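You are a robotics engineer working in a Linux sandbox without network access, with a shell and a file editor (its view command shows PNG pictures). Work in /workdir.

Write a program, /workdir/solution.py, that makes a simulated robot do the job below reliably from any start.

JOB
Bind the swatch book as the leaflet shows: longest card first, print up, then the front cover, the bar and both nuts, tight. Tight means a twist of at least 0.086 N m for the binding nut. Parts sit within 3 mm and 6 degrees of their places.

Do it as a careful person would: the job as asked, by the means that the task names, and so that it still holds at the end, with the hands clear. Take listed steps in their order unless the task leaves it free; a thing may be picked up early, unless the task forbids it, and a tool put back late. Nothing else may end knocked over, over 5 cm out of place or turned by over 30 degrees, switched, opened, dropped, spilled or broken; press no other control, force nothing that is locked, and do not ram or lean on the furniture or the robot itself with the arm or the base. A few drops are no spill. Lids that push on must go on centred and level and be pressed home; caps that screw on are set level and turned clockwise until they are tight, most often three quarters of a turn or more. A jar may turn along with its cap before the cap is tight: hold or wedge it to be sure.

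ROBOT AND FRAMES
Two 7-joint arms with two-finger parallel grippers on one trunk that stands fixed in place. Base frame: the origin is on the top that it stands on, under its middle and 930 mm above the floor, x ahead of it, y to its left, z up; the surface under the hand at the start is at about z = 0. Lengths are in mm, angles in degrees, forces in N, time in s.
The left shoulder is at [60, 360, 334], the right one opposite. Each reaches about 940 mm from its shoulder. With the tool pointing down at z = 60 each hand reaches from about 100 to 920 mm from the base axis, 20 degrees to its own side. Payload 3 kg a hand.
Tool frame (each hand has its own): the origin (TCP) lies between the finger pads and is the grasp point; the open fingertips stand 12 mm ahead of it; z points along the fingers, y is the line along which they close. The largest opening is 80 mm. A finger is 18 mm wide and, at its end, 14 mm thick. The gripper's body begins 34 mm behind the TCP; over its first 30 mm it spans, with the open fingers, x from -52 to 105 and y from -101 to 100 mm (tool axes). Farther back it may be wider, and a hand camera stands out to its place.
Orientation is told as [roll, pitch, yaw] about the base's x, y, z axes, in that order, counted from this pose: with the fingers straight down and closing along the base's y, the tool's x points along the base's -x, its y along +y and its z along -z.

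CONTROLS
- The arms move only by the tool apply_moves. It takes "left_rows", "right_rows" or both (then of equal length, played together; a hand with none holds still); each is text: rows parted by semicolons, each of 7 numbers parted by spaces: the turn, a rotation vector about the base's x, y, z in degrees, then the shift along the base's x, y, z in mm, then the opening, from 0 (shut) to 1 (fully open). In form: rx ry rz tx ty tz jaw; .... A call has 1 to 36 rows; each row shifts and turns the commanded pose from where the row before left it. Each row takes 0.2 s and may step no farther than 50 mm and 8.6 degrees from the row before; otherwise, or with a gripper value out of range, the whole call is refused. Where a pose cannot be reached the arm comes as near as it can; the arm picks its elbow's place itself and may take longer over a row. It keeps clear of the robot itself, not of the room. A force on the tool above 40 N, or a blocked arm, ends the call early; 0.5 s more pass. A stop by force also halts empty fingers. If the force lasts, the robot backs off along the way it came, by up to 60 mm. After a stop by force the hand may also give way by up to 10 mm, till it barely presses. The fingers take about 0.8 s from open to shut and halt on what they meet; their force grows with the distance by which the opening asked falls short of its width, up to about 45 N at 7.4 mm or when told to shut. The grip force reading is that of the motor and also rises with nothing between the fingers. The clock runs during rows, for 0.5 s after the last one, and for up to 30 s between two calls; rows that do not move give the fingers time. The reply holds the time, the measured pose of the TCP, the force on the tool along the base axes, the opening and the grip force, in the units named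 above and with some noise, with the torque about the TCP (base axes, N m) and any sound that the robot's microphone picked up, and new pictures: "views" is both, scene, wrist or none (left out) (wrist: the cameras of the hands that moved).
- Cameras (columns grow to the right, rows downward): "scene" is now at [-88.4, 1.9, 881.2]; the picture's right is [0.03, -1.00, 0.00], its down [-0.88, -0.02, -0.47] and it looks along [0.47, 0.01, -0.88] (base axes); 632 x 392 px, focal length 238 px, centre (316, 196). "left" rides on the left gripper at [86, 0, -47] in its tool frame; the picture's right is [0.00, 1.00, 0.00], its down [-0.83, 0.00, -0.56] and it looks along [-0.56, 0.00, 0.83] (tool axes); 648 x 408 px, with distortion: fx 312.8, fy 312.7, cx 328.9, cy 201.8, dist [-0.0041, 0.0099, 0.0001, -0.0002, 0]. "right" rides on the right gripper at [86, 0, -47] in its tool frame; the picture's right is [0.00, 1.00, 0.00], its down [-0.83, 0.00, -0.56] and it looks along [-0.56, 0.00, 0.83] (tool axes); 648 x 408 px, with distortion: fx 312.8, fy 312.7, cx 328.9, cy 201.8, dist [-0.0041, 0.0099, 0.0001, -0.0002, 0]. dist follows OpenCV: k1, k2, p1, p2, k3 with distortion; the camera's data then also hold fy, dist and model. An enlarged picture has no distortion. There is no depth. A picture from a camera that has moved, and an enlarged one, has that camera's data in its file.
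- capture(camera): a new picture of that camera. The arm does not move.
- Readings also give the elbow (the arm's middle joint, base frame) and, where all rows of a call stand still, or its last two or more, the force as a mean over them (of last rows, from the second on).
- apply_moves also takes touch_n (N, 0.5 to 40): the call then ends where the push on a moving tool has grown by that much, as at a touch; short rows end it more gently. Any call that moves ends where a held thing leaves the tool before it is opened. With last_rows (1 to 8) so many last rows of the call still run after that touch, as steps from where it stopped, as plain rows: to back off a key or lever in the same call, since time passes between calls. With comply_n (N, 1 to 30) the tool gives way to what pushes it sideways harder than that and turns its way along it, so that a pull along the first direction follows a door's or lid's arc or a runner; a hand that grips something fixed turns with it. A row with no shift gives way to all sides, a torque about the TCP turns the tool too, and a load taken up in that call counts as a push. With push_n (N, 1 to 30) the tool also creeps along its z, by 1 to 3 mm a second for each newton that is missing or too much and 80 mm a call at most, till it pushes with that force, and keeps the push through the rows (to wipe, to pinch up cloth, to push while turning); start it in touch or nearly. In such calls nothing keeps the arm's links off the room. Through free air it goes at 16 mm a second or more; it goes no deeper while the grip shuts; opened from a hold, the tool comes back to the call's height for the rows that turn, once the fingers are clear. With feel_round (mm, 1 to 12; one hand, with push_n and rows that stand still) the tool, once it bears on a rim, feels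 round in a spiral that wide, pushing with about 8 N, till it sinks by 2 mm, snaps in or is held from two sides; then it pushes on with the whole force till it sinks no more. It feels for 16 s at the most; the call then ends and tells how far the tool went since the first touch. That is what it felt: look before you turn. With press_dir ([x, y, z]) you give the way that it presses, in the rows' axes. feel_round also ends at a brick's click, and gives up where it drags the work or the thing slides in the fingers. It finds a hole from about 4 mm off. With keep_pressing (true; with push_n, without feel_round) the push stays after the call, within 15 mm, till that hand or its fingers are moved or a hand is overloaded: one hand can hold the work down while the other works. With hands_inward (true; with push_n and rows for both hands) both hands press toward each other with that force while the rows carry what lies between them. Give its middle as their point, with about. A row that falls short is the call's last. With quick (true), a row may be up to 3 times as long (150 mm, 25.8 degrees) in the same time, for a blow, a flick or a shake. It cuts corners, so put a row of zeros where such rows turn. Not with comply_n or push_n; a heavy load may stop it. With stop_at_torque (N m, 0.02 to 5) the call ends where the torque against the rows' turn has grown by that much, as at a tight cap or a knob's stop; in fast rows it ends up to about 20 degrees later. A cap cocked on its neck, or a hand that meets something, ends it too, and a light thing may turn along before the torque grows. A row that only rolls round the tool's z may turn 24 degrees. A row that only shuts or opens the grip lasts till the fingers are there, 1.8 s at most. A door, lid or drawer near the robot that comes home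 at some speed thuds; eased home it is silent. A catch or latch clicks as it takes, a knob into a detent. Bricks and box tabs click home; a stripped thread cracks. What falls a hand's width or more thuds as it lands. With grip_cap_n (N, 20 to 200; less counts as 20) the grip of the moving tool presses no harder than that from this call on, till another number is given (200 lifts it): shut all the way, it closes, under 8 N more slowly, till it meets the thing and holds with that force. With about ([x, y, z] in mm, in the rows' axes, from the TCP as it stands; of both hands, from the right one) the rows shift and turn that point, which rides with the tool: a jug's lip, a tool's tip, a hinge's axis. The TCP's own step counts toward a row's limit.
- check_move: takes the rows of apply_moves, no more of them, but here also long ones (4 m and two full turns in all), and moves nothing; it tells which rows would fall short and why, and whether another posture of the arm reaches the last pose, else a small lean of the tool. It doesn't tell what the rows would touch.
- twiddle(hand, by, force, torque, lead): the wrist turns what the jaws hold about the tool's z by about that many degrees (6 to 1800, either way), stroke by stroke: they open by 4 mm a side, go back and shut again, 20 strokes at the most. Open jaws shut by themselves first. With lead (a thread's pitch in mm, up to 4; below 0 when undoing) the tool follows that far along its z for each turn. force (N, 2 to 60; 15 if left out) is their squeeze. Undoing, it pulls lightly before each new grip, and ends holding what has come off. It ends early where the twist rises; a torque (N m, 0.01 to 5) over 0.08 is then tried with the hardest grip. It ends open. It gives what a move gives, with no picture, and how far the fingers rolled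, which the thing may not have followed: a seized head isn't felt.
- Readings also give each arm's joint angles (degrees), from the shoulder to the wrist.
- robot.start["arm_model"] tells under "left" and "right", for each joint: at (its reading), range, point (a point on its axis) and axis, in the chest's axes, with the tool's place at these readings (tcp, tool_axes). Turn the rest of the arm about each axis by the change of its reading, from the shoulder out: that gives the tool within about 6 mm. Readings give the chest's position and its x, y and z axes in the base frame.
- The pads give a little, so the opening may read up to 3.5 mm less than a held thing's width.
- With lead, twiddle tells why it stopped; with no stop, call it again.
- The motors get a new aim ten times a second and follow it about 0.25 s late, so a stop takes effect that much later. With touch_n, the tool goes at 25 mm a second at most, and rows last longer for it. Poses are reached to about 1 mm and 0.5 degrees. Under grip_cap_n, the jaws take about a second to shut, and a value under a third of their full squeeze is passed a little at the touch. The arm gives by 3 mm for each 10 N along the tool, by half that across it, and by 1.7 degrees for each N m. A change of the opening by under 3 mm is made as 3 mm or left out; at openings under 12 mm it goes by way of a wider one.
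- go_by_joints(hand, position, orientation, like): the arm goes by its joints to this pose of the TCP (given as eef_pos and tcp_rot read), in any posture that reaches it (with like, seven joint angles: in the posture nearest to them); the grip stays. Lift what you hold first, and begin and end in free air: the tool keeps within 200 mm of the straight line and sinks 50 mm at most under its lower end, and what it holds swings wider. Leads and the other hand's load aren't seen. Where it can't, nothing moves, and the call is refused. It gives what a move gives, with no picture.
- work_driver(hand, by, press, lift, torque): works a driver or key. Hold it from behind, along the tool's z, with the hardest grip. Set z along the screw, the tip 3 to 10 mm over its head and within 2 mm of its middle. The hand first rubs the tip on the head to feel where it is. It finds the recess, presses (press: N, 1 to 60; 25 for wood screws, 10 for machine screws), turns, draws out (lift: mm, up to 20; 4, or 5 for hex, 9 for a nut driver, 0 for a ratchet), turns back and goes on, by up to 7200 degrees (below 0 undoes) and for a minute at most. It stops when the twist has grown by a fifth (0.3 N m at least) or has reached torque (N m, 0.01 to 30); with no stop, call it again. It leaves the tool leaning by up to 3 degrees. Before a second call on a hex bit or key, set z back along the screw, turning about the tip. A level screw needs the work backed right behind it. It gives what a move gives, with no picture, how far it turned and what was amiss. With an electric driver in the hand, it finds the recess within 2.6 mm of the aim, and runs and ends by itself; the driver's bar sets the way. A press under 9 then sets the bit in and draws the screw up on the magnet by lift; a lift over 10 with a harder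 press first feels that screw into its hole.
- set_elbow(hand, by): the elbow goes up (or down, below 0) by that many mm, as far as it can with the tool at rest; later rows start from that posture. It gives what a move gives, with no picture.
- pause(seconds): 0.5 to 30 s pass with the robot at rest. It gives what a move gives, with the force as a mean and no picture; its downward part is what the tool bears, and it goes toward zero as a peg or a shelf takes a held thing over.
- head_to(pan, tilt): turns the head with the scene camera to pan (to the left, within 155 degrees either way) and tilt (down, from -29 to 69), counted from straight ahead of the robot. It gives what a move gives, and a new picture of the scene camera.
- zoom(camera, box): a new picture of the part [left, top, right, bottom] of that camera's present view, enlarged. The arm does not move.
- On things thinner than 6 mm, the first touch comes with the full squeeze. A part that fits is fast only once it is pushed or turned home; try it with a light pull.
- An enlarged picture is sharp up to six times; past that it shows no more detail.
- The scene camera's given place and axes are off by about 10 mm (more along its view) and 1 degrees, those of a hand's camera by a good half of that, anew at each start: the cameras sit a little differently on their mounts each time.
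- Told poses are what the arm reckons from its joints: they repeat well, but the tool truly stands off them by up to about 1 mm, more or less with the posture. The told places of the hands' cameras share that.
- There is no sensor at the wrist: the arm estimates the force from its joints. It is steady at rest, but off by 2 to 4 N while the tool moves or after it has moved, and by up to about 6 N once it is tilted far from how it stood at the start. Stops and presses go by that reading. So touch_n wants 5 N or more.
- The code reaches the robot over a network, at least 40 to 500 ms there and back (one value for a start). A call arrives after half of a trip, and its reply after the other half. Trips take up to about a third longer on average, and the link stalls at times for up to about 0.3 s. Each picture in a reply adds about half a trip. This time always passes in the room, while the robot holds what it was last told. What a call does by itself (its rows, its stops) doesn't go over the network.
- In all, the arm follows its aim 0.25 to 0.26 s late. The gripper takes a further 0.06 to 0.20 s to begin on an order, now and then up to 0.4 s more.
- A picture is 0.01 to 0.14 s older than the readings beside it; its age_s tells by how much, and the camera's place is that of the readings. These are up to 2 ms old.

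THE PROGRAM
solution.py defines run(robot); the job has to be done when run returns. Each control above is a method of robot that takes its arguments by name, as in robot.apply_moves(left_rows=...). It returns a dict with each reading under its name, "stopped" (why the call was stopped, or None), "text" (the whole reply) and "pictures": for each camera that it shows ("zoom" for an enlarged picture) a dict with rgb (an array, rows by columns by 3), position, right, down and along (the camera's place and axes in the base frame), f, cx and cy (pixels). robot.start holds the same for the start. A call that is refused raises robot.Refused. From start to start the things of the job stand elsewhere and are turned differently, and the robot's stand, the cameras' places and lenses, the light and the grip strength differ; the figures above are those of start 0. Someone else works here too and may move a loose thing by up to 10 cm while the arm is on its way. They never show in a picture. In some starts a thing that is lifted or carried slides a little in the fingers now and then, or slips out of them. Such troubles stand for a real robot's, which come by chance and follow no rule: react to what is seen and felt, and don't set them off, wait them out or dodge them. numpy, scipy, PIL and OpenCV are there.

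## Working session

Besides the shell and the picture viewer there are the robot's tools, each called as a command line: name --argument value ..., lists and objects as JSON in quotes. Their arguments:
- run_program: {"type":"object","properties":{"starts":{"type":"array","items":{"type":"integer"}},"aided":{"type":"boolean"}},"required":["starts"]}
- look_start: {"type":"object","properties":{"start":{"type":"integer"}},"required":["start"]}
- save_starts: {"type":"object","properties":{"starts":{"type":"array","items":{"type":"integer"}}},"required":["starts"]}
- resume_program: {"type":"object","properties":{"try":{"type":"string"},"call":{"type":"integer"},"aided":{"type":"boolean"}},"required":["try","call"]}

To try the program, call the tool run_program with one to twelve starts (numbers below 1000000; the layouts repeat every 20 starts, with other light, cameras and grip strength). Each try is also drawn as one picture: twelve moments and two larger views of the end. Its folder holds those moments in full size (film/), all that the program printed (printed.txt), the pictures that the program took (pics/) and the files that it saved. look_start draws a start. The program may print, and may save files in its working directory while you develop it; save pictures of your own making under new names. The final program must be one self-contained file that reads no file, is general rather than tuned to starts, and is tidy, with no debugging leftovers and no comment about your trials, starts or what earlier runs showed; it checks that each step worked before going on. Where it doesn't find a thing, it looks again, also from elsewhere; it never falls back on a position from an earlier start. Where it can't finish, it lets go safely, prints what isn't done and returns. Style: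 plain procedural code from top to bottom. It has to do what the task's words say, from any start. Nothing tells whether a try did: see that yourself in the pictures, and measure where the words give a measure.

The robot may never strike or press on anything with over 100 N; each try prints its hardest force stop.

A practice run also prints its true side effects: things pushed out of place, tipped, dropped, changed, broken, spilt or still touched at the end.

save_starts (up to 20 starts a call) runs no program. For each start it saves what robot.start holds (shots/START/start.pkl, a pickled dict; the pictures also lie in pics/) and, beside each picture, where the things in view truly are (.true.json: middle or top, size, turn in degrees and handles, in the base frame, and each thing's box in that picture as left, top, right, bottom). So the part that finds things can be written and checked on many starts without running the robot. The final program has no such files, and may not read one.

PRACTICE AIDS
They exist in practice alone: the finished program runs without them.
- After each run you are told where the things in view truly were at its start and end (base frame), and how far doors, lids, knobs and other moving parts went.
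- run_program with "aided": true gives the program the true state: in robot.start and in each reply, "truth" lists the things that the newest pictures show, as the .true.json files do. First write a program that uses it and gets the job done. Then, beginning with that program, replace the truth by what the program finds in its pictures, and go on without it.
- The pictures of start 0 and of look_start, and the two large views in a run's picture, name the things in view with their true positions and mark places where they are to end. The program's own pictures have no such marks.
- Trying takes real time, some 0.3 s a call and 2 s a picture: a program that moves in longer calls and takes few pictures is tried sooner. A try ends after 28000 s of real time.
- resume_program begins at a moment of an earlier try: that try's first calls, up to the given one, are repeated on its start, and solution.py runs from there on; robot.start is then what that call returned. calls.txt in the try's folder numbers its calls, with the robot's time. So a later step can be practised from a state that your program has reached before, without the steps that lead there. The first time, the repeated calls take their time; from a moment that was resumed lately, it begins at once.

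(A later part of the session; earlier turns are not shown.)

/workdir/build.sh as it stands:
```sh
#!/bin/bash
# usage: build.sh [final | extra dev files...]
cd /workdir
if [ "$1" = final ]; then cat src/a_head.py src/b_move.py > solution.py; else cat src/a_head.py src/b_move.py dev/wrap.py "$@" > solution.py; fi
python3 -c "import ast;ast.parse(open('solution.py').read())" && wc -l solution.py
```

```bash
cd /workdir; python3 dev/stats.py 033; grep -c 'measure_held None' runs/033_*/trace.txt; grep -E 'hunt|twiddle' runs/033_start152/trace.txt | dev/ct.sh | cut -c1-200; grep -h 'twiddle' runs/033_start155/trace.txt | cut -c1-330 | tail -3; diff /tmp/src_027/b_move.py src/b_move.py | grep -c '^[<>]'
```

```text
033_start152 red 1/3/0 blu 1/3/0 gre 1/3/0 whi 1/3/0 pur 1/3/0 ora 1/3/0 yel 2/4/0 fro 2/6/3 bar 1/3/0 out 1/2/0 inn 1/2/0 | hunt hunt hunt hunt hunt
033_start155 red 1/3/2/f1 blu 1/3/2/f1 gre 1/3/2/f1 whi 1/3/0 pur 1/3/0 ora 1/3/0 yel 2/4/2/f1 fro 1/3/1 bar 1/3/0 out 1/2/0 inn 1/2/0 | hunt hunt hunt hunt hunt
runs/033_start152/trace.txt:0
runs/033_start155/trace.txt:1
 hunt red card [ 435. -207.2 21.9] [-0. -0.1 -0.1] T[435.0, -207.0, 21.0] -90.0 0
 hunt purple card [295. 16.8 21.9] [-0. -0.1 -0. ] T[295.0, 17.0, 21.0] -90.0 0
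 hunt yellow card [465. 94.5 21.5] [-0. -0. 0.] T[465.0, 95.0, 21.0] -90.0 0
 hunt yellow card [450.6 15.4 21.5] [ 0. -0. 0.1] T[450.0, 16.0, 21.0] -90.0 0
 hunt front cover [ 279.7 -207.3 22.3] [-0. -0. 0.] T[280.0, -207.0, 21.0] -90.0 0
#222 456.6 twiddle {'by': 1800, 'force': 40, 'torque': 0.16, 'lead': 0.8} [396.4, -96.1, 61.9] [-0.3, 0.4, -111.2] F [-0.1, -0.3, -0.1] w 30.9 ['fingers rolled: 1010.0']
#226 527.1 twiddle {'by': 1800, 'force': 40, 'torque': 0.16, 'lead': 0.8} [395.9, -96.4, 62.2] [-0.2, 0.1, -110.5] F [0.1, 0.7, -0.7] w 29.8 ['fingers rolled: 1010.0']
#230 560.7 twiddle {'by': 1800, 'force': 40, 'torque': 0.16, 'lead': 0.8} [395.8, -95.8, 60.4] [-0.1, 0.1, 44.9] F [0.2, 0.0, 0.5] w 29.8 the twist at the wrist rose to t
#250 652.5 twiddle {'by': 1800, 'force': 40, 'torque': 0.16, 'lead': 0.8} [348.5, -95.2, 62.3] [0.1, -0.4, -101.6] F [-0.2, 0.2, -0.4] w 30.9 ['fingers rolled: 1000.0']
#254 723.3 twiddle {'by': 1800, 'force': 40, 'torque': 0.16, 'lead': 0.8} [348.2, -96.2, 62.1] [-0.6, -0.1, -100.6] F [-0.5, 0.3, 0.1] w 29.6 ['fingers rolled: 1000.0']
#258 756.8 twiddle {'by': 1800, 'force': 40, 'torque': 0.16, 'lead': 0.8} [348.1, -95.1, 61.9] [0.2, 0.1, 56.0] F [-0.7, -0.2, -0.5] w 30.6 the twist at the wrist rose to
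#264 777.1 twiddle {'by': 1800, 'force': 40, 'torque': 0.16, 'lead': 0.8} [395.5, -95.9, 61.2] [-0.1, 0.1, -3.3] F [-1.0, 0.6, 0.3] w 29.9 the twist at the wrist rose to 
#270 795.9 twiddle {'by': 1800, 'force': 40, 'torque': 0.16, 'lead': 0.8} [348.0, -95.9, 60.6] [0.0, -0.1, -6.5] F [0.1, 0.4, -0.2] w 29.6 the twist at the wrist rose to 
#252 806.3 twiddle  {'by': 1800, 'force': 40, 'torque': 0.16, 'lead': 0.8} [348.8, -94.5, 60.6] [-0.6, -0.3, 54.5] F [-1.4, 2.0, 0.4] w 30.6 the twist at the wrist rose to the torque asked for ['fingers rolled: 180.0']
#258 827.7 twiddle  {'by': 1800, 'force': 40, 'torque': 0.16, 'lead': 0.8} [396.4, -95.0, 61.0] [0.0, 0.1, -6.3] F [-0.6, 1.6, -1.5] w 29.5 the twist at the wrist rose to the torque asked for ['fingers rolled: 2.0']
#264 848.0 twiddle  {'by': 1800, 'force': 40, 'torque': 0.16, 'lead': 0.8} [348.7, -95.3, 62.0] [0.0, -0.1, -4.5] F [-1.5, 1.6, 0.5] w 29.5 the twist at the wrist rose to the torque asked for ['fingers rolled: 2.0']
42
```

```bash
cd /workdir; ./build.sh final; awk 'length>100' solution.py; grep -nE 'truth|open\(|pickle|TODO|debug' solution.py; python3 - <<'E'
import ast,builtins,re
src=open('/workdir/solution.py').read(); t=ast.parse(src)
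top=[n.name for n in t.body if isinstance(n,ast.FunctionDef)]+[x.id for n in t.body if isinstance(n,ast.Assign) for tg in n.targets for x in ast.walk(tg) if isinstance(x,ast.Name)]
used=[n.id for n in ast.walk(t) if isinstance(n,ast.Name) and isinstance(n.ctx,ast.Load)]
print('unused:',[n for n in top if n not in used])
stored={n.id for n in ast.walk(t) if isinstance(n,ast.Name) and not isinstance(n.ctx,ast.Load)}|{a.arg for n in ast.walk(t) if isinstance(n,ast.arguments) for a in n.args+([n.kwarg] if n.kwarg else [])}|{n.name for n in ast.walk(t) if isinstance(n,(ast.FunctionDef,ast.ExceptHandler))}|{(a.asname or a.name) for n in ast.walk(t) if isinstance(n,(ast.Import,ast.ImportFrom)) for a in n.names}
print('undefined:',sorted({u for u in used if u not in stored and not hasattr(builtins,u)}))
E
md5sum solution.py; rm -rf /tmp/src_034; cp -r src /tmp/src_034; cp solution.py /tmp/final_034.py
```

```text
1142 solution.py
unused: ['run']
undefined: []
b9c596210fc043bbb7ae569e68aa5f42  solution.py
```

run_program --starts '[141,142,143,144,145,146,147,148,149,150,172,175]'

```text
start 141: the program ran to its end; ended at 771 s after 256 calls; force stops 0; side effects: none; picture: runs/034_start141/film.png
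truly, at the start (base frame, mm): back cover middle [325.0, -45.0, 34.0], turned -90.0 degrees; red sample card middle [435.0, -157.0, 21.0], turned -90.0 degrees; blue sample card middle [310.0, 145.0, 21.0], turned -90.0 degrees; green sample card middle [305.0, -235.0, 21.0], turned -90.0 degrees; white sample card middle [450.0, 67.0, 21.0], turned -90.0 degrees; purple sample card middle [295.0, 67.0, 21.0], turned -90.0 degrees; orange sample card middle [460.0, -235.0, 21.0], turned -90.0 degrees; yellow sample card middle [465.0, 145.0, 21.0], turned -90.0 degrees; front cover middle [280.0, -157.0, 21.0], turned -90.0 degrees; binding bar middle [450.0, -45.0, 15.0], turned 0.0 degrees; binding nut middle [505.0, -17.0, 17.0], turned -90.0 degrees; binding nut middle [505.0, -73.0, 17.0], turned -90.0 degrees; swatch book leaflet middle [679.0, -33.0, 133.0], turned -90.0 degrees; sponge middle [510.0, -360.0, 16.0]; outsize tag pack middle [390.0, -350.0, 18.0], turned 174.0 degrees; job card middle [670.0, -370.0, 0.0], its own corners [[708.0, -433.0, 0.0], [708.0, -306.0, 0.0], [632.0, -306.0, 0.0], [632.0, -433.0, 0.0]], 100% lying open
truly, at the end (base frame, mm): back cover middle [325.0, -45.0, 34.0], turned -90.0 degrees; red sample card middle [330.0, -46.0, 16.0], turned -90.0 degrees; blue sample card middle [335.0, -46.0, 19.0], turned -90.0 degrees; green sample card middle [340.0, -45.0, 22.0], turned -90.0 degrees; white sample card middle [345.0, -45.0, 25.0], turned -90.0 degrees; purple sample card middle [350.0, -45.0, 28.0], turned -90.0 degrees; orange sample card middle [355.0, -45.0, 31.0], turned -90.0 degrees; yellow sample card middle [360.0, -45.0, 34.0], turned -90.0 degrees; front cover middle [365.0, -45.0, 37.0], turned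 -90.0 degrees; binding bar middle [372.0, -45.0, 43.0], turned 90.0 degrees; binding nut middle [396.0, -45.0, 53.0], turned -111.0 degrees; binding nut middle [348.0, -45.0, 53.0], turned -114.0 degrees; beige work board middle [375.0, -45.0, 10.0], turned -90.0 degrees; printed sheet middle [555.0, 489.0, 118.0], its own corners [[750.0, 295.0, 118.0], [659.0, 743.0, 118.0], [360.0, 682.0, 118.0], [451.0, 235.0, 118.0]], 100% lying open; printed sheet middle [555.0, 486.0, 118.0], its own corners [[748.0, 291.0, 118.0], [661.0, 739.0, 118.0], [361.0, 681.0, 118.0], [449.0, 232.0, 118.0]], 100% lying open; printed sheet middle [555.0, 482.0, 117.0], its own corners [[750.0, 288.0, 117.0], [659.0, 736.0, 117.0], [360.0, 676.0, 117.0], [451.0, 228.0, 117.0]], 100% lying open
The book is bound and both nuts are tight.

start 142: the program ran to its end; ended at 786 s after 247 calls; force stops 0; side effects: none; picture: runs/034_start142/film.png
truly, at the start (base frame, mm): back cover middle [325.0, 5.0, 34.0], turned -90.0 degrees; red sample card middle [435.0, -107.0, 21.0], turned -90.0 degrees; blue sample card middle [310.0, 195.0, 21.0], turned -90.0 degrees; green sample card middle [305.0, -185.0, 21.0], turned -90.0 degrees; white sample card middle [450.0, 117.0, 21.0], turned -90.0 degrees; purple sample card middle [295.0, 117.0, 21.0], turned -90.0 degrees; orange sample card middle [460.0, -185.0, 21.0], turned -90.0 degrees; yellow sample card middle [465.0, 195.0, 21.0], turned -90.0 degrees; front cover middle [280.0, -107.0, 21.0], turned -90.0 degrees; binding bar middle [450.0, 5.0, 15.0], turned 0.0 degrees; binding nut middle [525.0, 33.0, 17.0], turned -70.0 degrees; binding nut middle [505.0, -23.0, 17.0], turned -90.0 degrees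; sponge middle [510.0, -310.0, 16.0]; outsize tag pack middle [390.0, -300.0, 18.0], turned 174.0 degrees; swatch book leaflet middle [684.0, -1.0, 133.0], turned -92.0 degrees; rubber stamp middle [280.0, -290.0, 39.0], turned -90.0 degrees
truly, at the end (base frame, mm): back cover middle [325.0, 5.0, 34.0], turned -90.0 degrees; red sample card middle [330.0, 5.0, 16.0], turned -90.0 degrees; blue sample card middle [335.0, 5.0, 19.0], turned -90.0 degrees; green sample card middle [339.0, 5.0, 22.0], turned -90.0 degrees; white sample card middle [345.0, 5.0, 25.0], turned -90.0 degrees; purple sample card middle [349.0, 5.0, 28.0], turned -90.0 degrees; orange sample card middle [355.0, 5.0, 31.0], turned -90.0 degrees; yellow sample card middle [360.0, 5.0, 34.0], turned -90.0 degrees; front cover middle [365.0, 4.0, 37.0], turned -90.0 degrees; binding bar middle [373.0, 4.0, 43.0], turned 90.0 degrees; binding nut middle [396.0, 5.0, 53.0], turned -97.0 degrees; binding nut middle [348.0, 5.0, 53.0], turned -111.0 degrees; beige work board middle [375.0, 5.0, 10.0], turned -90.0 degrees; printed sheet middle [555.0, 539.0, 118.0], its own corners [[750.0, 345.0, 118.0], [659.0, 793.0, 118.0], [360.0, 732.0, 118.0], [451.0, 284.0, 118.0]], 100% lying open; printed sheet middle [555.0, 535.0, 118.0], its own corners [[748.0, 340.0, 118.0], [661.0, 789.0, 118.0], [362.0, 731.0, 118.0], [449.0, 282.0, 118.0]], 100% lying open; printed sheet middle [555.0, 532.0, 117.0], its own corners [[750.0, 338.0, 117.0], [659.0, 786.0, 117.0], [360.0, 726.0, 117.0], [451.0, 278.0, 117.0]], 100% lying open
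The book is bound and both nuts are tight.

start 143: the program ran to its end; ended at 859 s after 279 calls; force stops 0; side effects: none; picture: runs/034_start143/film.png
truly, at the start (base frame, mm): back cover middle [325.0, 5.0, 34.0], turned -90.0 degrees; red sample card middle [435.0, -107.0, 21.0], turned -90.0 degrees; blue sample card middle [310.0, 195.0, 21.0], turned -90.0 degrees; green sample card middle [305.0, -185.0, 21.0], turned -90.0 degrees; white sample card middle [450.0, 117.0, 21.0], turned -90.0 degrees; purple sample card middle [295.0, 117.0, 21.0], turned -90.0 degrees; orange sample card middle [460.0, -185.0, 21.0], turned -90.0 degrees; yellow sample card middle [465.0, 195.0, 21.0], turned -90.0 degrees; front cover middle [280.0, -107.0, 21.0], turned -90.0 degrees; binding bar middle [450.0, 5.0, 15.0], turned 0.0 degrees; binding nut middle [505.0, 33.0, 17.0], turned -90.0 degrees; binding nut middle [505.0, -23.0, 17.0], turned -90.0 degrees; swatch book leaflet middle [663.0, -27.0, 133.0], turned -91.0 degrees; sponge middle [510.0, -310.0, 16.0]; job card middle [670.0, -320.0, 0.0], its own corners [[708.0, -384.0, 0.0], [708.0, -256.0, 0.0], [632.0, -256.0, 0.0], [632.0, -384.0, 0.0]], 100% lying open; printed sheet middle [555.0, 509.0, 113.0], its own corners [[751.0, 316.0, 113.0], [658.0, 764.0, 113.0], [359.0, 702.0, 113.0], [452.0, 254.0, 113.0]], 100% lying open
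truly, at the end (base frame, mm): back cover middle [325.0, 5.0, 34.0], turned -90.0 degrees; red sample card middle [330.0, 4.0, 16.0], turned -90.0 degrees; blue sample card middle [335.0, 4.0, 19.0], turned -90.0 degrees; green sample card middle [340.0, 4.0, 22.0], turned -90.0 degrees; white sample card middle [345.0, 5.0, 25.0], turned -89.0 degrees; purple sample card middle [350.0, 4.0, 28.0], turned -90.0 degrees; orange sample card middle [355.0, 4.0, 31.0], turned -90.0 degrees; yellow sample card middle [360.0, 5.0, 34.0], turned -90.0 degrees; front cover middle [365.0, 4.0, 37.0], turned -89.0 degrees; binding bar middle [372.0, 4.0, 43.0], turned 90.0 degrees; binding nut middle [348.0, 5.0, 53.0], turned -119.0 degrees; binding nut middle [396.0, 5.0, 53.0], turned -107.0 degrees; beige work board middle [375.0, 5.0, 10.0], turned -90.0 degrees; printed sheet middle [555.0, 539.0, 118.0], its own corners [[750.0, 345.0, 118.0], [659.0, 793.0, 118.0], [360.0, 732.0, 118.0], [451.0, 284.0, 118.0]], 100% lying open; printed sheet middle [555.0, 535.0, 118.0], its own corners [[748.0, 340.0, 118.0], [661.0, 789.0, 118.0], [362.0, 731.0, 118.0], [449.0, 282.0, 118.0]], 100% lying open; printed sheet middle [555.0, 532.0, 117.0], its own corners [[750.0, 338.0, 117.0], [659.0, 786.0, 117.0], [360.0, 726.0, 117.0], [451.0, 278.0, 117.0]], 100% lying open
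The book is bound and both nuts are tight.

start 144: the program ran to its end; ended at 738 s after 246 calls; force stops 0; side effects: none; picture: runs/034_start144/film.png
truly, at the start (base frame, mm): back cover middle [325.0, 55.0, 34.0], turned -90.0 degrees; red sample card middle [435.0, -57.0, 21.0], turned -90.0 degrees; blue sample card middle [310.0, 245.0, 21.0], turned -90.0 degrees; green sample card middle [305.0, -135.0, 21.0], turned -90.0 degrees; white sample card middle [450.0, 167.0, 21.0], turned -90.0 degrees; purple sample card middle [295.0, 167.0, 21.0], turned -90.0 degrees; orange sample card middle [460.0, -135.0, 21.0], turned -90.0 degrees; yellow sample card middle [465.0, 245.0, 21.0], turned -90.0 degrees; front cover middle [280.0, -57.0, 21.0], turned -90.0 degrees; binding bar middle [450.0, 55.0, 15.0], turned 0.0 degrees; binding nut middle [523.0, 75.0, 17.0], turned 78.0 degrees; binding nut middle [505.0, 27.0, 17.0], turned -90.0 degrees; sponge middle [510.0, -260.0, 16.0]; swatch book leaflet middle [671.0, 20.0, 133.0], turned -85.0 degrees; job card middle [670.0, -270.0, 0.0], its own corners [[708.0, -334.0, 0.0], [708.0, -206.0, 0.0], [632.0, -206.0, 0.0], [632.0, -334.0, 0.0]], 100% lying open; printed sheet middle [555.0, 559.0, 113.0], its own corners [[751.0, 366.0, 113.0], [658.0, 814.0, 113.0], [359.0, 752.0, 113.0], [452.0, 304.0, 113.0]], 100% lying open
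truly, at the end (base frame, mm): back cover middle [325.0, 55.0, 34.0], turned -90.0 degrees; red sample card middle [331.0, 55.0, 16.0], turned -89.0 degrees; blue sample card middle [335.0, 55.0, 19.0], turned -89.0 degrees; green sample card middle [340.0, 55.0, 22.0], turned -89.0 degrees; white sample card middle [345.0, 55.0, 25.0], turned -89.0 degrees; purple sample card middle [350.0, 55.0, 28.0], turned -90.0 degrees; orange sample card middle [356.0, 55.0, 31.0], turned -90.0 degrees; yellow sample card middle [360.0, 55.0, 34.0], turned -89.0 degrees; front cover middle [366.0, 55.0, 37.0], turned -90.0 degrees; binding bar middle [373.0, 55.0, 43.0], turned 90.0 degrees; binding nut middle [396.0, 55.0, 53.0], turned 43.0 degrees; binding nut middle [348.0, 55.0, 53.0], turned -116.0 degrees; beige work board middle [375.0, 55.0, 10.0], turned -90.0 degrees; printed sheet middle [555.0, 589.0, 118.0], its own corners [[750.0, 395.0, 118.0], [659.0, 843.0, 118.0], [360.0, 782.0, 118.0], [451.0, 334.0, 118.0]], 100% lying open; printed sheet middle [555.0, 585.0, 118.0], its own corners [[748.0, 390.0, 118.0], [661.0, 839.0, 118.0], [362.0, 781.0, 118.0], [449.0, 332.0, 118.0]], 100% lying open; printed sheet middle [555.0, 582.0, 117.0], its own corners [[750.0, 388.0, 117.0], [659.0, 836.0, 117.0], [360.0, 776.0, 117.0], [451.0, 328.0, 117.0]], 100% lying open
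The book is bound and both nuts are tight.

start 145: the program ran to its end; ended at 754 s after 256 calls; force stops 0; side effects: none; picture: runs/034_start145/film.png
truly, at the start (base frame, mm): back cover middle [325.0, -45.0, 34.0], turned -90.0 degrees; red sample card middle [435.0, -157.0, 21.0], turned -90.0 degrees; blue sample card middle [310.0, 145.0, 21.0], turned -90.0 degrees; green sample card middle [305.0, -235.0, 21.0], turned -90.0 degrees; white sample card middle [450.0, 67.0, 21.0], turned -90.0 degrees; purple sample card middle [295.0, 67.0, 21.0], turned -90.0 degrees; orange sample card middle [460.0, -235.0, 21.0], turned -90.0 degrees; yellow sample card middle [465.0, 145.0, 21.0], turned -90.0 degrees; front cover middle [280.0, -157.0, 21.0], turned -90.0 degrees; binding bar middle [450.0, -45.0, 15.0], turned 0.0 degrees; binding nut middle [505.0, -1.0, 17.0], turned 113.0 degrees; binding nut middle [505.0, -73.0, 17.0], turned -90.0 degrees; swatch book leaflet middle [669.0, -45.0, 133.0], turned -92.0 degrees; sponge middle [510.0, -360.0, 16.0]; outsize tag pack middle [390.0, -350.0, 18.0], turned 174.0 degrees; printed sheet middle [555.0, 459.0, 113.0], its own corners [[751.0, 266.0, 113.0], [658.0, 714.0, 113.0], [359.0, 652.0, 113.0], [452.0, 204.0, 113.0]], 100% lying open
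truly, at the end (base frame, mm): back cover middle [325.0, -45.0, 34.0], turned -90.0 degrees; red sample card middle [329.0, -45.0, 16.0], turned -89.0 degrees; blue sample card middle [334.0, -45.0, 19.0], turned -89.0 degrees; green sample card middle [339.0, -45.0, 22.0], turned -89.0 degrees; white sample card middle [344.0, -45.0, 25.0], turned -89.0 degrees; purple sample card middle [349.0, -45.0, 28.0], turned -89.0 degrees; orange sample card middle [354.0, -45.0, 31.0], turned -90.0 degrees; yellow sample card middle [359.0, -45.0, 34.0], turned -90.0 degrees; front cover middle [364.0, -45.0, 37.0], turned -89.0 degrees; binding bar middle [371.0, -45.0, 43.0], turned 91.0 degrees; binding nut middle [348.0, -45.0, 53.0], turned 96.0 degrees; binding nut middle [396.0, -45.0, 53.0], turned -108.0 degrees; beige work board middle [375.0, -45.0, 10.0], turned -90.0 degrees; printed sheet middle [555.0, 489.0, 118.0], its own corners [[750.0, 295.0, 118.0], [659.0, 743.0, 118.0], [360.0, 682.0, 118.0], [451.0, 234.0, 118.0]], 100% lying open; printed sheet middle [555.0, 485.0, 118.0], its own corners [[748.0, 290.0, 118.0], [661.0, 739.0, 118.0], [362.0, 681.0, 118.0], [449.0, 232.0, 118.0]], 100% lying open; printed sheet middle [555.0, 482.0, 117.0], its own corners [[750.0, 288.0, 117.0], [659.0, 736.0, 117.0], [360.0, 676.0, 117.0], [451.0, 228.0, 117.0]], 100% lying open
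The book is bound and both nuts are tight.

start 146: the program ran to its end; ended at 770 s after 249 calls; force stops 0; side effects: none; picture: runs/034_start146/film.png
truly, at the start (base frame, mm): back cover middle [325.0, 5.0, 34.0], turned -90.0 degrees; red sample card middle [435.0, -107.0, 21.0], turned -90.0 degrees; blue sample card middle [310.0, 195.0, 21.0], turned -90.0 degrees; green sample card middle [305.0, -185.0, 21.0], turned -90.0 degrees; white sample card middle [450.0, 117.0, 21.0], turned -90.0 degrees; purple sample card middle [295.0, 117.0, 21.0], turned -90.0 degrees; orange sample card middle [460.0, -185.0, 21.0], turned -90.0 degrees; yellow sample card middle [465.0, 195.0, 21.0], turned -90.0 degrees; front cover middle [280.0, -107.0, 21.0], turned -90.0 degrees; binding bar middle [450.0, 5.0, 15.0], turned 0.0 degrees; binding nut middle [505.0, 33.0, 17.0], turned -90.0 degrees; binding nut middle [486.0, -33.0, 17.0], turned -174.0 degrees; sponge middle [510.0, -310.0, 16.0]; outsize tag pack middle [390.0, -300.0, 18.0], turned 174.0 degrees; printed sheet middle [555.0, 509.0, 113.0], its own corners [[751.0, 316.0, 113.0], [658.0, 764.0, 113.0], [359.0, 702.0, 113.0], [452.0, 254.0, 113.0]], 100% lying open; job card middle [670.0, -320.0, 0.0], its own corners [[708.0, -384.0, 0.0], [708.0, -256.0, 0.0], [632.0, -256.0, 0.0], [632.0, -384.0, 0.0]], 100% lying open
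truly, at the end (base frame, mm): back cover middle [325.0, 5.0, 34.0], turned -90.0 degrees; red sample card middle [330.0, 5.0, 16.0], turned -90.0 degrees; blue sample card middle [335.0, 5.0, 19.0], turned -90.0 degrees; green sample card middle [340.0, 5.0, 22.0], turned -90.0 degrees; white sample card middle [345.0, 5.0, 25.0], turned -90.0 degrees; purple sample card middle [350.0, 5.0, 28.0], turned -89.0 degrees; orange sample card middle [355.0, 4.0, 31.0], turned -89.0 degrees; yellow sample card middle [360.0, 5.0, 34.0], turned -90.0 degrees; front cover middle [365.0, 5.0, 37.0], turned -89.0 degrees; binding bar middle [372.0, 5.0, 43.0], turned 91.0 degrees; binding nut middle [348.0, 5.0, 53.0], turned -115.0 degrees; binding nut middle [396.0, 5.0, 53.0], turned 177.0 degrees; beige work board middle [375.0, 5.0, 10.0], turned -90.0 degrees; printed sheet middle [555.0, 539.0, 118.0], its own corners [[750.0, 345.0, 118.0], [659.0, 793.0, 118.0], [360.0, 732.0, 118.0], [451.0, 284.0, 118.0]], 100% lying open; printed sheet middle [555.0, 535.0, 118.0], its own corners [[748.0, 340.0, 118.0], [661.0, 789.0, 118.0], [362.0, 731.0, 118.0], [449.0, 282.0, 118.0]], 100% lying open; printed sheet middle [555.0, 532.0, 117.0], its own corners [[750.0, 338.0, 117.0], [659.0, 786.0, 117.0], [360.0, 726.0, 117.0], [451.0, 278.0, 117.0]], 100% lying open
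The book is bound and both nuts are tight.

start 147: the program ran to its end; ended at 826 s after 257 calls; force stops 1, the hardest at 40 N; side effects: none; picture: runs/034_start147/film.png
truly, at the start (base frame, mm): back cover middle [325.0, 5.0, 34.0], turned -90.0 degrees; red sample card middle [435.0, -107.0, 21.0], turned -90.0 degrees; blue sample card middle [310.0, 195.0, 21.0], turned -90.0 degrees; green sample card middle [305.0, -185.0, 21.0], turned -90.0 degrees; white sample card middle [450.0, 117.0, 21.0], turned -90.0 degrees; purple sample card middle [295.0, 117.0, 21.0], turned -90.0 degrees; orange sample card middle [460.0, -185.0, 21.0], turned -90.0 degrees; yellow sample card middle [465.0, 195.0, 21.0], turned -90.0 degrees; front cover middle [280.0, -107.0, 21.0], turned -90.0 degrees; binding bar middle [458.0, 24.0, 15.0], turned 159.0 degrees; binding nut middle [505.0, 33.0, 17.0], turned -90.0 degrees; binding nut middle [514.0, -14.0, 17.0], turned 77.0 degrees; printed sheet middle [555.0, 509.0, 113.0], its own corners [[750.0, 316.0, 113.0], [658.0, 764.0, 113.0], [359.0, 702.0, 113.0], [452.0, 255.0, 113.0]], 100% lying open; printed sheet middle [555.0, 513.0, 114.0], its own corners [[749.0, 318.0, 114.0], [660.0, 766.0, 114.0], [361.0, 707.0, 114.0], [450.0, 259.0, 114.0]], 100% lying open; printed sheet middle [555.0, 516.0, 115.0], its own corners [[750.0, 322.0, 115.0], [659.0, 770.0, 114.0], [360.0, 710.0, 114.0], [451.0, 262.0, 114.0]], 100% lying open; printed sheet bundle middle [555.0, 509.0, 102.0], turned 102.0 degrees
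truly, at the end (base frame, mm): back cover middle [325.0, 5.0, 34.0], turned -90.0 degrees; red sample card middle [329.0, 5.0, 16.0], turned -90.0 degrees; blue sample card middle [334.0, 5.0, 19.0], turned -90.0 degrees; green sample card middle [339.0, 5.0, 22.0], turned -90.0 degrees; white sample card middle [344.0, 5.0, 25.0], turned -90.0 degrees; purple sample card middle [349.0, 5.0, 28.0], turned -89.0 degrees; orange sample card middle [354.0, 5.0, 31.0], turned -90.0 degrees; yellow sample card middle [359.0, 5.0, 34.0], turned -90.0 degrees; front cover middle [364.0, 5.0, 37.0], turned -90.0 degrees; binding bar middle [372.0, 5.0, 43.0], turned -90.0 degrees; binding nut middle [396.0, 5.0, 53.0], turned -113.0 degrees; binding nut middle [348.0, 5.0, 53.0], turned 48.0 degrees; beige work board middle [375.0, 5.0, 10.0], turned -90.0 degrees; printed sheet middle [555.0, 539.0, 118.0], its own corners [[750.0, 345.0, 118.0], [659.0, 793.0, 118.0], [360.0, 732.0, 118.0], [451.0, 285.0, 118.0]], 100% lying open; printed sheet middle [555.0, 536.0, 118.0], its own corners [[748.0, 341.0, 118.0], [661.0, 789.0, 118.0], [361.0, 731.0, 118.0], [449.0, 282.0, 118.0]], 100% lying open; printed sheet middle [555.0, 532.0, 117.0], its own corners [[750.0, 338.0, 117.0], [659.0, 786.0, 117.0], [360.0, 726.0, 117.0], [451.0, 278.0, 117.0]], 100% lying open
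The book is bound and both nuts are tight.

start 148: the program ran to its end; ended at 831 s after 249 calls; force stops 0; side effects: none; picture: runs/034_start148/film.png
truly, at the start (base frame, mm): back cover middle [325.0, 5.0, 34.0], turned -90.0 degrees; red sample card middle [435.0, -107.0, 21.0], turned -90.0 degrees; blue sample card middle [310.0, 195.0, 21.0], turned -90.0 degrees; green sample card middle [305.0, -185.0, 21.0], turned -90.0 degrees; white sample card middle [450.0, 117.0, 21.0], turned -90.0 degrees; purple sample card middle [295.0, 117.0, 21.0], turned -90.0 degrees; orange sample card middle [460.0, -185.0, 21.0], turned -90.0 degrees; yellow sample card middle [465.0, 195.0, 21.0], turned -90.0 degrees; front cover middle [280.0, -107.0, 21.0], turned -90.0 degrees; binding bar middle [450.0, 5.0, 15.0], turned 0.0 degrees; binding nut middle [505.0, 33.0, 17.0], turned -90.0 degrees; binding nut middle [493.0, -42.0, 17.0], turned -104.0 degrees; sponge middle [510.0, -310.0, 16.0]; outsize tag pack middle [390.0, -300.0, 18.0], turned 174.0 degrees; job card middle [670.0, -320.0, 0.0], its own corners [[708.0, -383.0, 0.0], [708.0, -256.0, 0.0], [632.0, -256.0, 0.0], [632.0, -383.0, 0.0]], 100% lying open; swatch book leaflet middle [670.0, 0.0, 133.0], turned -90.0 degrees
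truly, at the end (base frame, mm): back cover middle [325.0, 5.0, 34.0], turned -90.0 degrees; red sample card middle [330.0, 4.0, 16.0], turned -90.0 degrees; blue sample card middle [335.0, 5.0, 19.0], turned -90.0 degrees; green sample card middle [340.0, 4.0, 22.0], turned -90.0 degrees; white sample card middle [344.0, 4.0, 25.0], turned -90.0 degrees; purple sample card middle [350.0, 4.0, 28.0], turned -90.0 degrees; orange sample card middle [355.0, 5.0, 31.0], turned -89.0 degrees; yellow sample card middle [360.0, 5.0, 34.0], turned -90.0 degrees; front cover middle [365.0, 5.0, 37.0], turned -90.0 degrees; binding bar middle [372.0, 5.0, 43.0], turned 90.0 degrees; binding nut middle [396.0, 5.0, 53.0], turned -163.0 degrees; binding nut middle [348.0, 5.0, 53.0], turned -143.0 degrees; beige work board middle [375.0, 5.0, 10.0], turned -90.0 degrees; printed sheet middle [555.0, 539.0, 118.0], its own corners [[750.0, 345.0, 118.0], [659.0, 793.0, 118.0], [360.0, 732.0, 118.0], [451.0, 285.0, 118.0]], 100% lying open; printed sheet middle [555.0, 536.0, 118.0], its own corners [[748.0, 341.0, 118.0], [661.0, 789.0, 118.0], [361.0, 731.0, 118.0], [449.0, 282.0, 118.0]], 100% lying open; printed sheet middle [555.0, 532.0, 117.0], its own corners [[750.0, 338.0, 117.0], [659.0, 786.0, 117.0], [360.0, 726.0, 117.0], [451.0, 278.0, 117.0]], 100% lying open
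The book is bound and both nuts are tight.

start 149: the program ran to its end; ended at 721 s after 248 calls; force stops 0; side effects: none; picture: runs/034_start149/film.png
truly, at the start (base frame, mm): back cover middle [275.0, 55.0, 34.0], turned -90.0 degrees; red sample card middle [385.0, -57.0, 21.0], turned -90.0 degrees; blue sample card middle [260.0, 245.0, 21.0], turned -90.0 degrees; green sample card middle [255.0, -135.0, 21.0], turned -90.0 degrees; white sample card middle [400.0, 167.0, 21.0], turned -90.0 degrees; purple sample card middle [245.0, 167.0, 21.0], turned -90.0 degrees; orange sample card middle [410.0, -135.0, 21.0], turned -90.0 degrees; yellow sample card middle [415.0, 245.0, 21.0], turned -90.0 degrees; front cover middle [230.0, -57.0, 21.0], turned -90.0 degrees; binding bar middle [400.0, 55.0, 15.0], turned 0.0 degrees; binding nut middle [455.0, 83.0, 17.0], turned -90.0 degrees; binding nut middle [471.0, 15.0, 17.0], turned -77.0 degrees; swatch book leaflet middle [617.0, 56.0, 133.0], turned -93.0 degrees; sponge middle [460.0, -260.0, 16.0]; job card middle [620.0, -270.0, 0.0], its own corners [[658.0, -333.0, 0.0], [658.0, -206.0, 0.0], [582.0, -206.0, 0.0], [582.0, -333.0, 0.0]], 100% lying open; outsize tag pack middle [340.0, -250.0, 18.0], turned 174.0 degrees
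truly, at the end (base frame, mm): back cover middle [275.0, 55.0, 34.0], turned -90.0 degrees; red sample card middle [280.0, 56.0, 16.0], turned -90.0 degrees; blue sample card middle [285.0, 56.0, 19.0], turned -90.0 degrees; green sample card middle [290.0, 55.0, 22.0], turned -89.0 degrees; white sample card middle [295.0, 56.0, 25.0], turned -90.0 degrees; purple sample card middle [300.0, 56.0, 28.0], turned -90.0 degrees; orange sample card middle [305.0, 55.0, 31.0], turned -90.0 degrees; yellow sample card middle [310.0, 56.0, 34.0], turned -90.0 degrees; front cover middle [315.0, 55.0, 37.0], turned -89.0 degrees; binding bar middle [322.0, 55.0, 43.0], turned 91.0 degrees; binding nut middle [298.0, 55.0, 53.0], turned -114.0 degrees; binding nut middle [346.0, 56.0, 53.0], turned -92.0 degrees; beige work board middle [325.0, 55.0, 10.0], turned -90.0 degrees; printed sheet middle [505.0, 589.0, 118.0], its own corners [[700.0, 395.0, 118.0], [609.0, 843.0, 118.0], [310.0, 782.0, 118.0], [401.0, 335.0, 118.0]], 100% lying open; printed sheet middle [505.0, 586.0, 118.0], its own corners [[698.0, 391.0, 118.0], [611.0, 839.0, 118.0], [311.0, 781.0, 118.0], [399.0, 332.0, 118.0]], 100% lying open; printed sheet middle [505.0, 582.0, 117.0], its own corners [[700.0, 388.0, 117.0], [609.0, 836.0, 117.0], [310.0, 776.0, 117.0], [401.0, 328.0, 117.0]], 100% lying open
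The book is bound and both nuts are tight.

start 150: the program ran to its end; ended at 823 s after 251 calls; force stops 0; side effects: none; picture: runs/034_start150/film.png
truly, at the start (base frame, mm): back cover middle [325.0, 5.0, 34.0], turned -90.0 degrees; red sample card middle [435.0, -107.0, 21.0], turned -90.0 degrees; blue sample card middle [310.0, 195.0, 21.0], turned -90.0 degrees; green sample card middle [305.0, -185.0, 21.0], turned -90.0 degrees; white sample card middle [450.0, 117.0, 21.0], turned -90.0 degrees; purple sample card middle [295.0, 117.0, 21.0], turned -90.0 degrees; orange sample card middle [460.0, -185.0, 21.0], turned -90.0 degrees; yellow sample card middle [465.0, 195.0, 21.0], turned -90.0 degrees; front cover middle [280.0, -107.0, 21.0], turned -90.0 degrees; binding bar middle [450.0, 5.0, 15.0], turned 0.0 degrees; binding nut middle [505.0, 33.0, 17.0], turned -90.0 degrees; binding nut middle [505.0, -23.0, 17.0], turned -90.0 degrees; job card middle [670.0, -320.0, 0.0], its own corners [[708.0, -383.0, 0.0], [708.0, -256.0, 0.0], [632.0, -256.0, 0.0], [632.0, -383.0, 0.0]], 100% lying open; sponge middle [510.0, -310.0, 16.0]; printed sheet middle [555.0, 509.0, 113.0], its own corners [[750.0, 316.0, 113.0], [658.0, 764.0, 113.0], [359.0, 702.0, 113.0], [452.0, 255.0, 113.0]], 100% lying open; printed sheet middle [555.0, 513.0, 114.0], its own corners [[749.0, 318.0, 114.0], [660.0, 766.0, 114.0], [361.0, 707.0, 114.0], [450.0, 259.0, 114.0]], 100% lying open
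truly, at the end (base frame, mm): back cover middle [325.0, 5.0, 34.0], turned -90.0 degrees; red sample card middle [330.0, 4.0, 16.0], turned -90.0 degrees; blue sample card middle [335.0, 4.0, 19.0], turned -90.0 degrees; green sample card middle [340.0, 4.0, 22.0], turned -90.0 degrees; white sample card middle [345.0, 4.0, 25.0], turned -90.0 degrees; purple sample card middle [350.0, 4.0, 28.0], turned -90.0 degrees; orange sample card middle [355.0, 4.0, 31.0], turned -90.0 degrees; yellow sample card middle [360.0, 4.0, 34.0], turned -90.0 degrees; front cover middle [365.0, 4.0, 37.0], turned -90.0 degrees; binding bar middle [372.0, 4.0, 43.0], turned 90.0 degrees; binding nut middle [348.0, 5.0, 53.0], turned -133.0 degrees; binding nut middle [396.0, 5.0, 53.0], turned -119.0 degrees; beige work board middle [375.0, 5.0, 10.0], turned -90.0 degrees; printed sheet middle [555.0, 539.0, 118.0], its own corners [[750.0, 345.0, 118.0], [659.0, 793.0, 118.0], [360.0, 732.0, 118.0], [451.0, 285.0, 118.0]], 100% lying open; printed sheet middle [555.0, 536.0, 118.0], its own corners [[748.0, 341.0, 118.0], [661.0, 789.0, 118.0], [361.0, 731.0, 118.0], [449.0, 282.0, 118.0]], 100% lying open; printed sheet middle [555.0, 532.0, 117.0], its own corners [[750.0, 338.0, 117.0], [659.0, 786.0, 117.0], [360.0, 726.0, 117.0], [451.0, 278.0, 117.0]], 100% lying open
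The book is bound and both nuts are tight.

start 172: the program ran to its end; ended at 768 s after 246 calls; force stops 0; side effects: none; picture: runs/034_start172/film.png
truly, at the start (base frame, mm): back cover middle [325.0, -95.0, 34.0], turned -90.0 degrees; red sample card middle [435.0, -207.0, 21.0], turned -90.0 degrees; blue sample card middle [310.0, 95.0, 21.0], turned -90.0 degrees; green sample card middle [305.0, -285.0, 21.0], turned -90.0 degrees; white sample card middle [450.0, 17.0, 21.0], turned -90.0 degrees; purple sample card middle [295.0, 17.0, 21.0], turned -90.0 degrees; orange sample card middle [460.0, -285.0, 21.0], turned -90.0 degrees; yellow sample card middle [465.0, 95.0, 21.0], turned -90.0 degrees; front cover middle [280.0, -207.0, 21.0], turned -90.0 degrees; binding bar middle [450.0, -95.0, 15.0], turned 0.0 degrees; binding nut middle [505.0, -67.0, 17.0], turned -90.0 degrees; binding nut middle [505.0, -123.0, 17.0], turned -90.0 degrees; sponge middle [510.0, -410.0, 16.0]; swatch book leaflet middle [680.0, -124.0, 133.0], turned -93.0 degrees; outsize tag pack middle [390.0, -400.0, 18.0], turned 174.0 degrees; job card middle [670.0, -420.0, 0.0], its own corners [[708.0, -483.0, 0.0], [708.0, -356.0, 0.0], [632.0, -356.0, 0.0], [632.0, -483.0, 0.0]], 100% lying open
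truly, at the end (base frame, mm): back cover middle [325.0, -96.0, 34.0], turned -90.0 degrees; red sample card middle [330.0, -96.0, 16.0], turned -90.0 degrees; blue sample card middle [335.0, -96.0, 19.0], turned -90.0 degrees; green sample card middle [340.0, -96.0, 22.0], turned -90.0 degrees; white sample card middle [344.0, -96.0, 25.0], turned -90.0 degrees; purple sample card middle [350.0, -96.0, 28.0], turned -89.0 degrees; orange sample card middle [355.0, -96.0, 31.0], turned -90.0 degrees; yellow sample card middle [359.0, -96.0, 34.0], turned -90.0 degrees; front cover middle [364.0, -96.0, 37.0], turned -90.0 degrees; binding bar middle [371.0, -96.0, 43.0], turned 90.0 degrees; binding nut middle [348.0, -96.0, 53.0], turned -126.0 degrees; binding nut middle [396.0, -95.0, 53.0], turned 175.0 degrees; beige work board middle [374.0, -96.0, 10.0], turned -90.0 degrees; printed sheet middle [555.0, 439.0, 118.0], its own corners [[750.0, 245.0, 118.0], [659.0, 693.0, 118.0], [360.0, 632.0, 118.0], [451.0, 185.0, 118.0]], 100% lying open; printed sheet middle [555.0, 436.0, 118.0], its own corners [[748.0, 241.0, 118.0], [661.0, 689.0, 118.0], [361.0, 631.0, 118.0], [449.0, 182.0, 118.0]], 100% lying open; printed sheet middle [555.0, 432.0, 117.0], its own corners [[750.0, 238.0, 117.0], [659.0, 686.0, 117.0], [360.0, 626.0, 117.0], [451.0, 178.0, 117.0]], 100% lying open
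The book is bound and both nuts are tight.

start 175: the program ran to its end; ended at 782 s after 257 calls; force stops 0; side effects: none; picture: runs/034_start175/film.png
truly, at the start (base frame, mm): back cover middle [325.0, -95.0, 34.0], turned -90.0 degrees; red sample card middle [435.0, -207.0, 21.0], turned -90.0 degrees; blue sample card middle [310.0, 95.0, 21.0], turned -90.0 degrees; green sample card middle [305.0, -285.0, 21.0], turned -90.0 degrees; white sample card middle [450.0, 17.0, 21.0], turned -90.0 degrees; purple sample card middle [295.0, 17.0, 21.0], turned -90.0 degrees; orange sample card middle [460.0, -285.0, 21.0], turned -90.0 degrees; yellow sample card middle [465.0, 95.0, 21.0], turned -90.0 degrees; front cover middle [280.0, -207.0, 21.0], turned -90.0 degrees; binding bar middle [447.0, -107.0, 15.0], turned 175.0 degrees; binding nut middle [490.0, -60.0, 17.0], turned -13.0 degrees; binding nut middle [505.0, -123.0, 17.0], turned -90.0 degrees; swatch book leaflet middle [675.0, -95.0, 133.0], turned -91.0 degrees; sponge middle [510.0, -410.0, 16.0]; outsize tag pack middle [390.0, -400.0, 18.0], turned 174.0 degrees; job card middle [670.0, -420.0, 0.0], its own corners [[708.0, -484.0, 0.0], [708.0, -356.0, 0.0], [632.0, -356.0, 0.0], [632.0, -484.0, 0.0]], 100% lying open
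truly, at the end (base frame, mm): back cover middle [325.0, -95.0, 34.0], turned -90.0 degrees; red sample card middle [331.0, -95.0, 16.0], turned -90.0 degrees; blue sample card middle [336.0, -95.0, 19.0], turned -90.0 degrees; green sample card middle [341.0, -95.0, 22.0], turned -90.0 degrees; white sample card middle [346.0, -94.0, 25.0], turned -90.0 degrees; purple sample card middle [351.0, -94.0, 28.0], turned -91.0 degrees; orange sample card middle [356.0, -94.0, 31.0], turned -89.0 degrees; yellow sample card middle [361.0, -95.0, 34.0], turned -90.0 degrees; front cover middle [366.0, -95.0, 37.0], turned -90.0 degrees; binding bar middle [373.0, -94.0, 43.0], turned -90.0 degrees; binding nut middle [396.0, -94.0, 53.0], turned -66.0 degrees; binding nut middle [348.0, -95.0, 53.0], turned -117.0 degrees; beige work board middle [375.0, -95.0, 10.0], turned -90.0 degrees; printed sheet middle [555.0, 439.0, 118.0], its own corners [[750.0, 245.0, 118.0], [659.0, 693.0, 118.0], [360.0, 632.0, 118.0], [451.0, 184.0, 118.0]], 100% lying open; printed sheet middle [555.0, 435.0, 118.0], its own corners [[748.0, 240.0, 118.0], [661.0, 689.0, 118.0], [362.0, 631.0, 118.0], [449.0, 182.0, 118.0]], 100% lying open; printed sheet middle [555.0, 432.0, 117.0], its own corners [[750.0, 238.0, 117.0], [659.0, 686.0, 117.0], [360.0, 626.0, 117.0], [451.0, 178.0, 117.0]], 100% lying open
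The book is bound and both nuts are tight.
```

```bash
cd /workdir; md5sum solution.py; ls runs | tail -15; ls runs/034_start147; cat runs/034_start147/printed.txt; cat runs/034_start143/printed.txt
```

```text
b9c596210fc043bbb7ae569e68aa5f42  solution.py
032_start152
033_start152
033_start155
034_start141
034_start142
034_start143
034_start144
034_start145
034_start146
034_start147
034_start148
034_start149
034_start150
034_start172
034_start175
calls.txt
film
film.png
pics
printed.txt
solution.py
The book is bound and both nuts are tight.
The book is bound and both nuts are tight.
```

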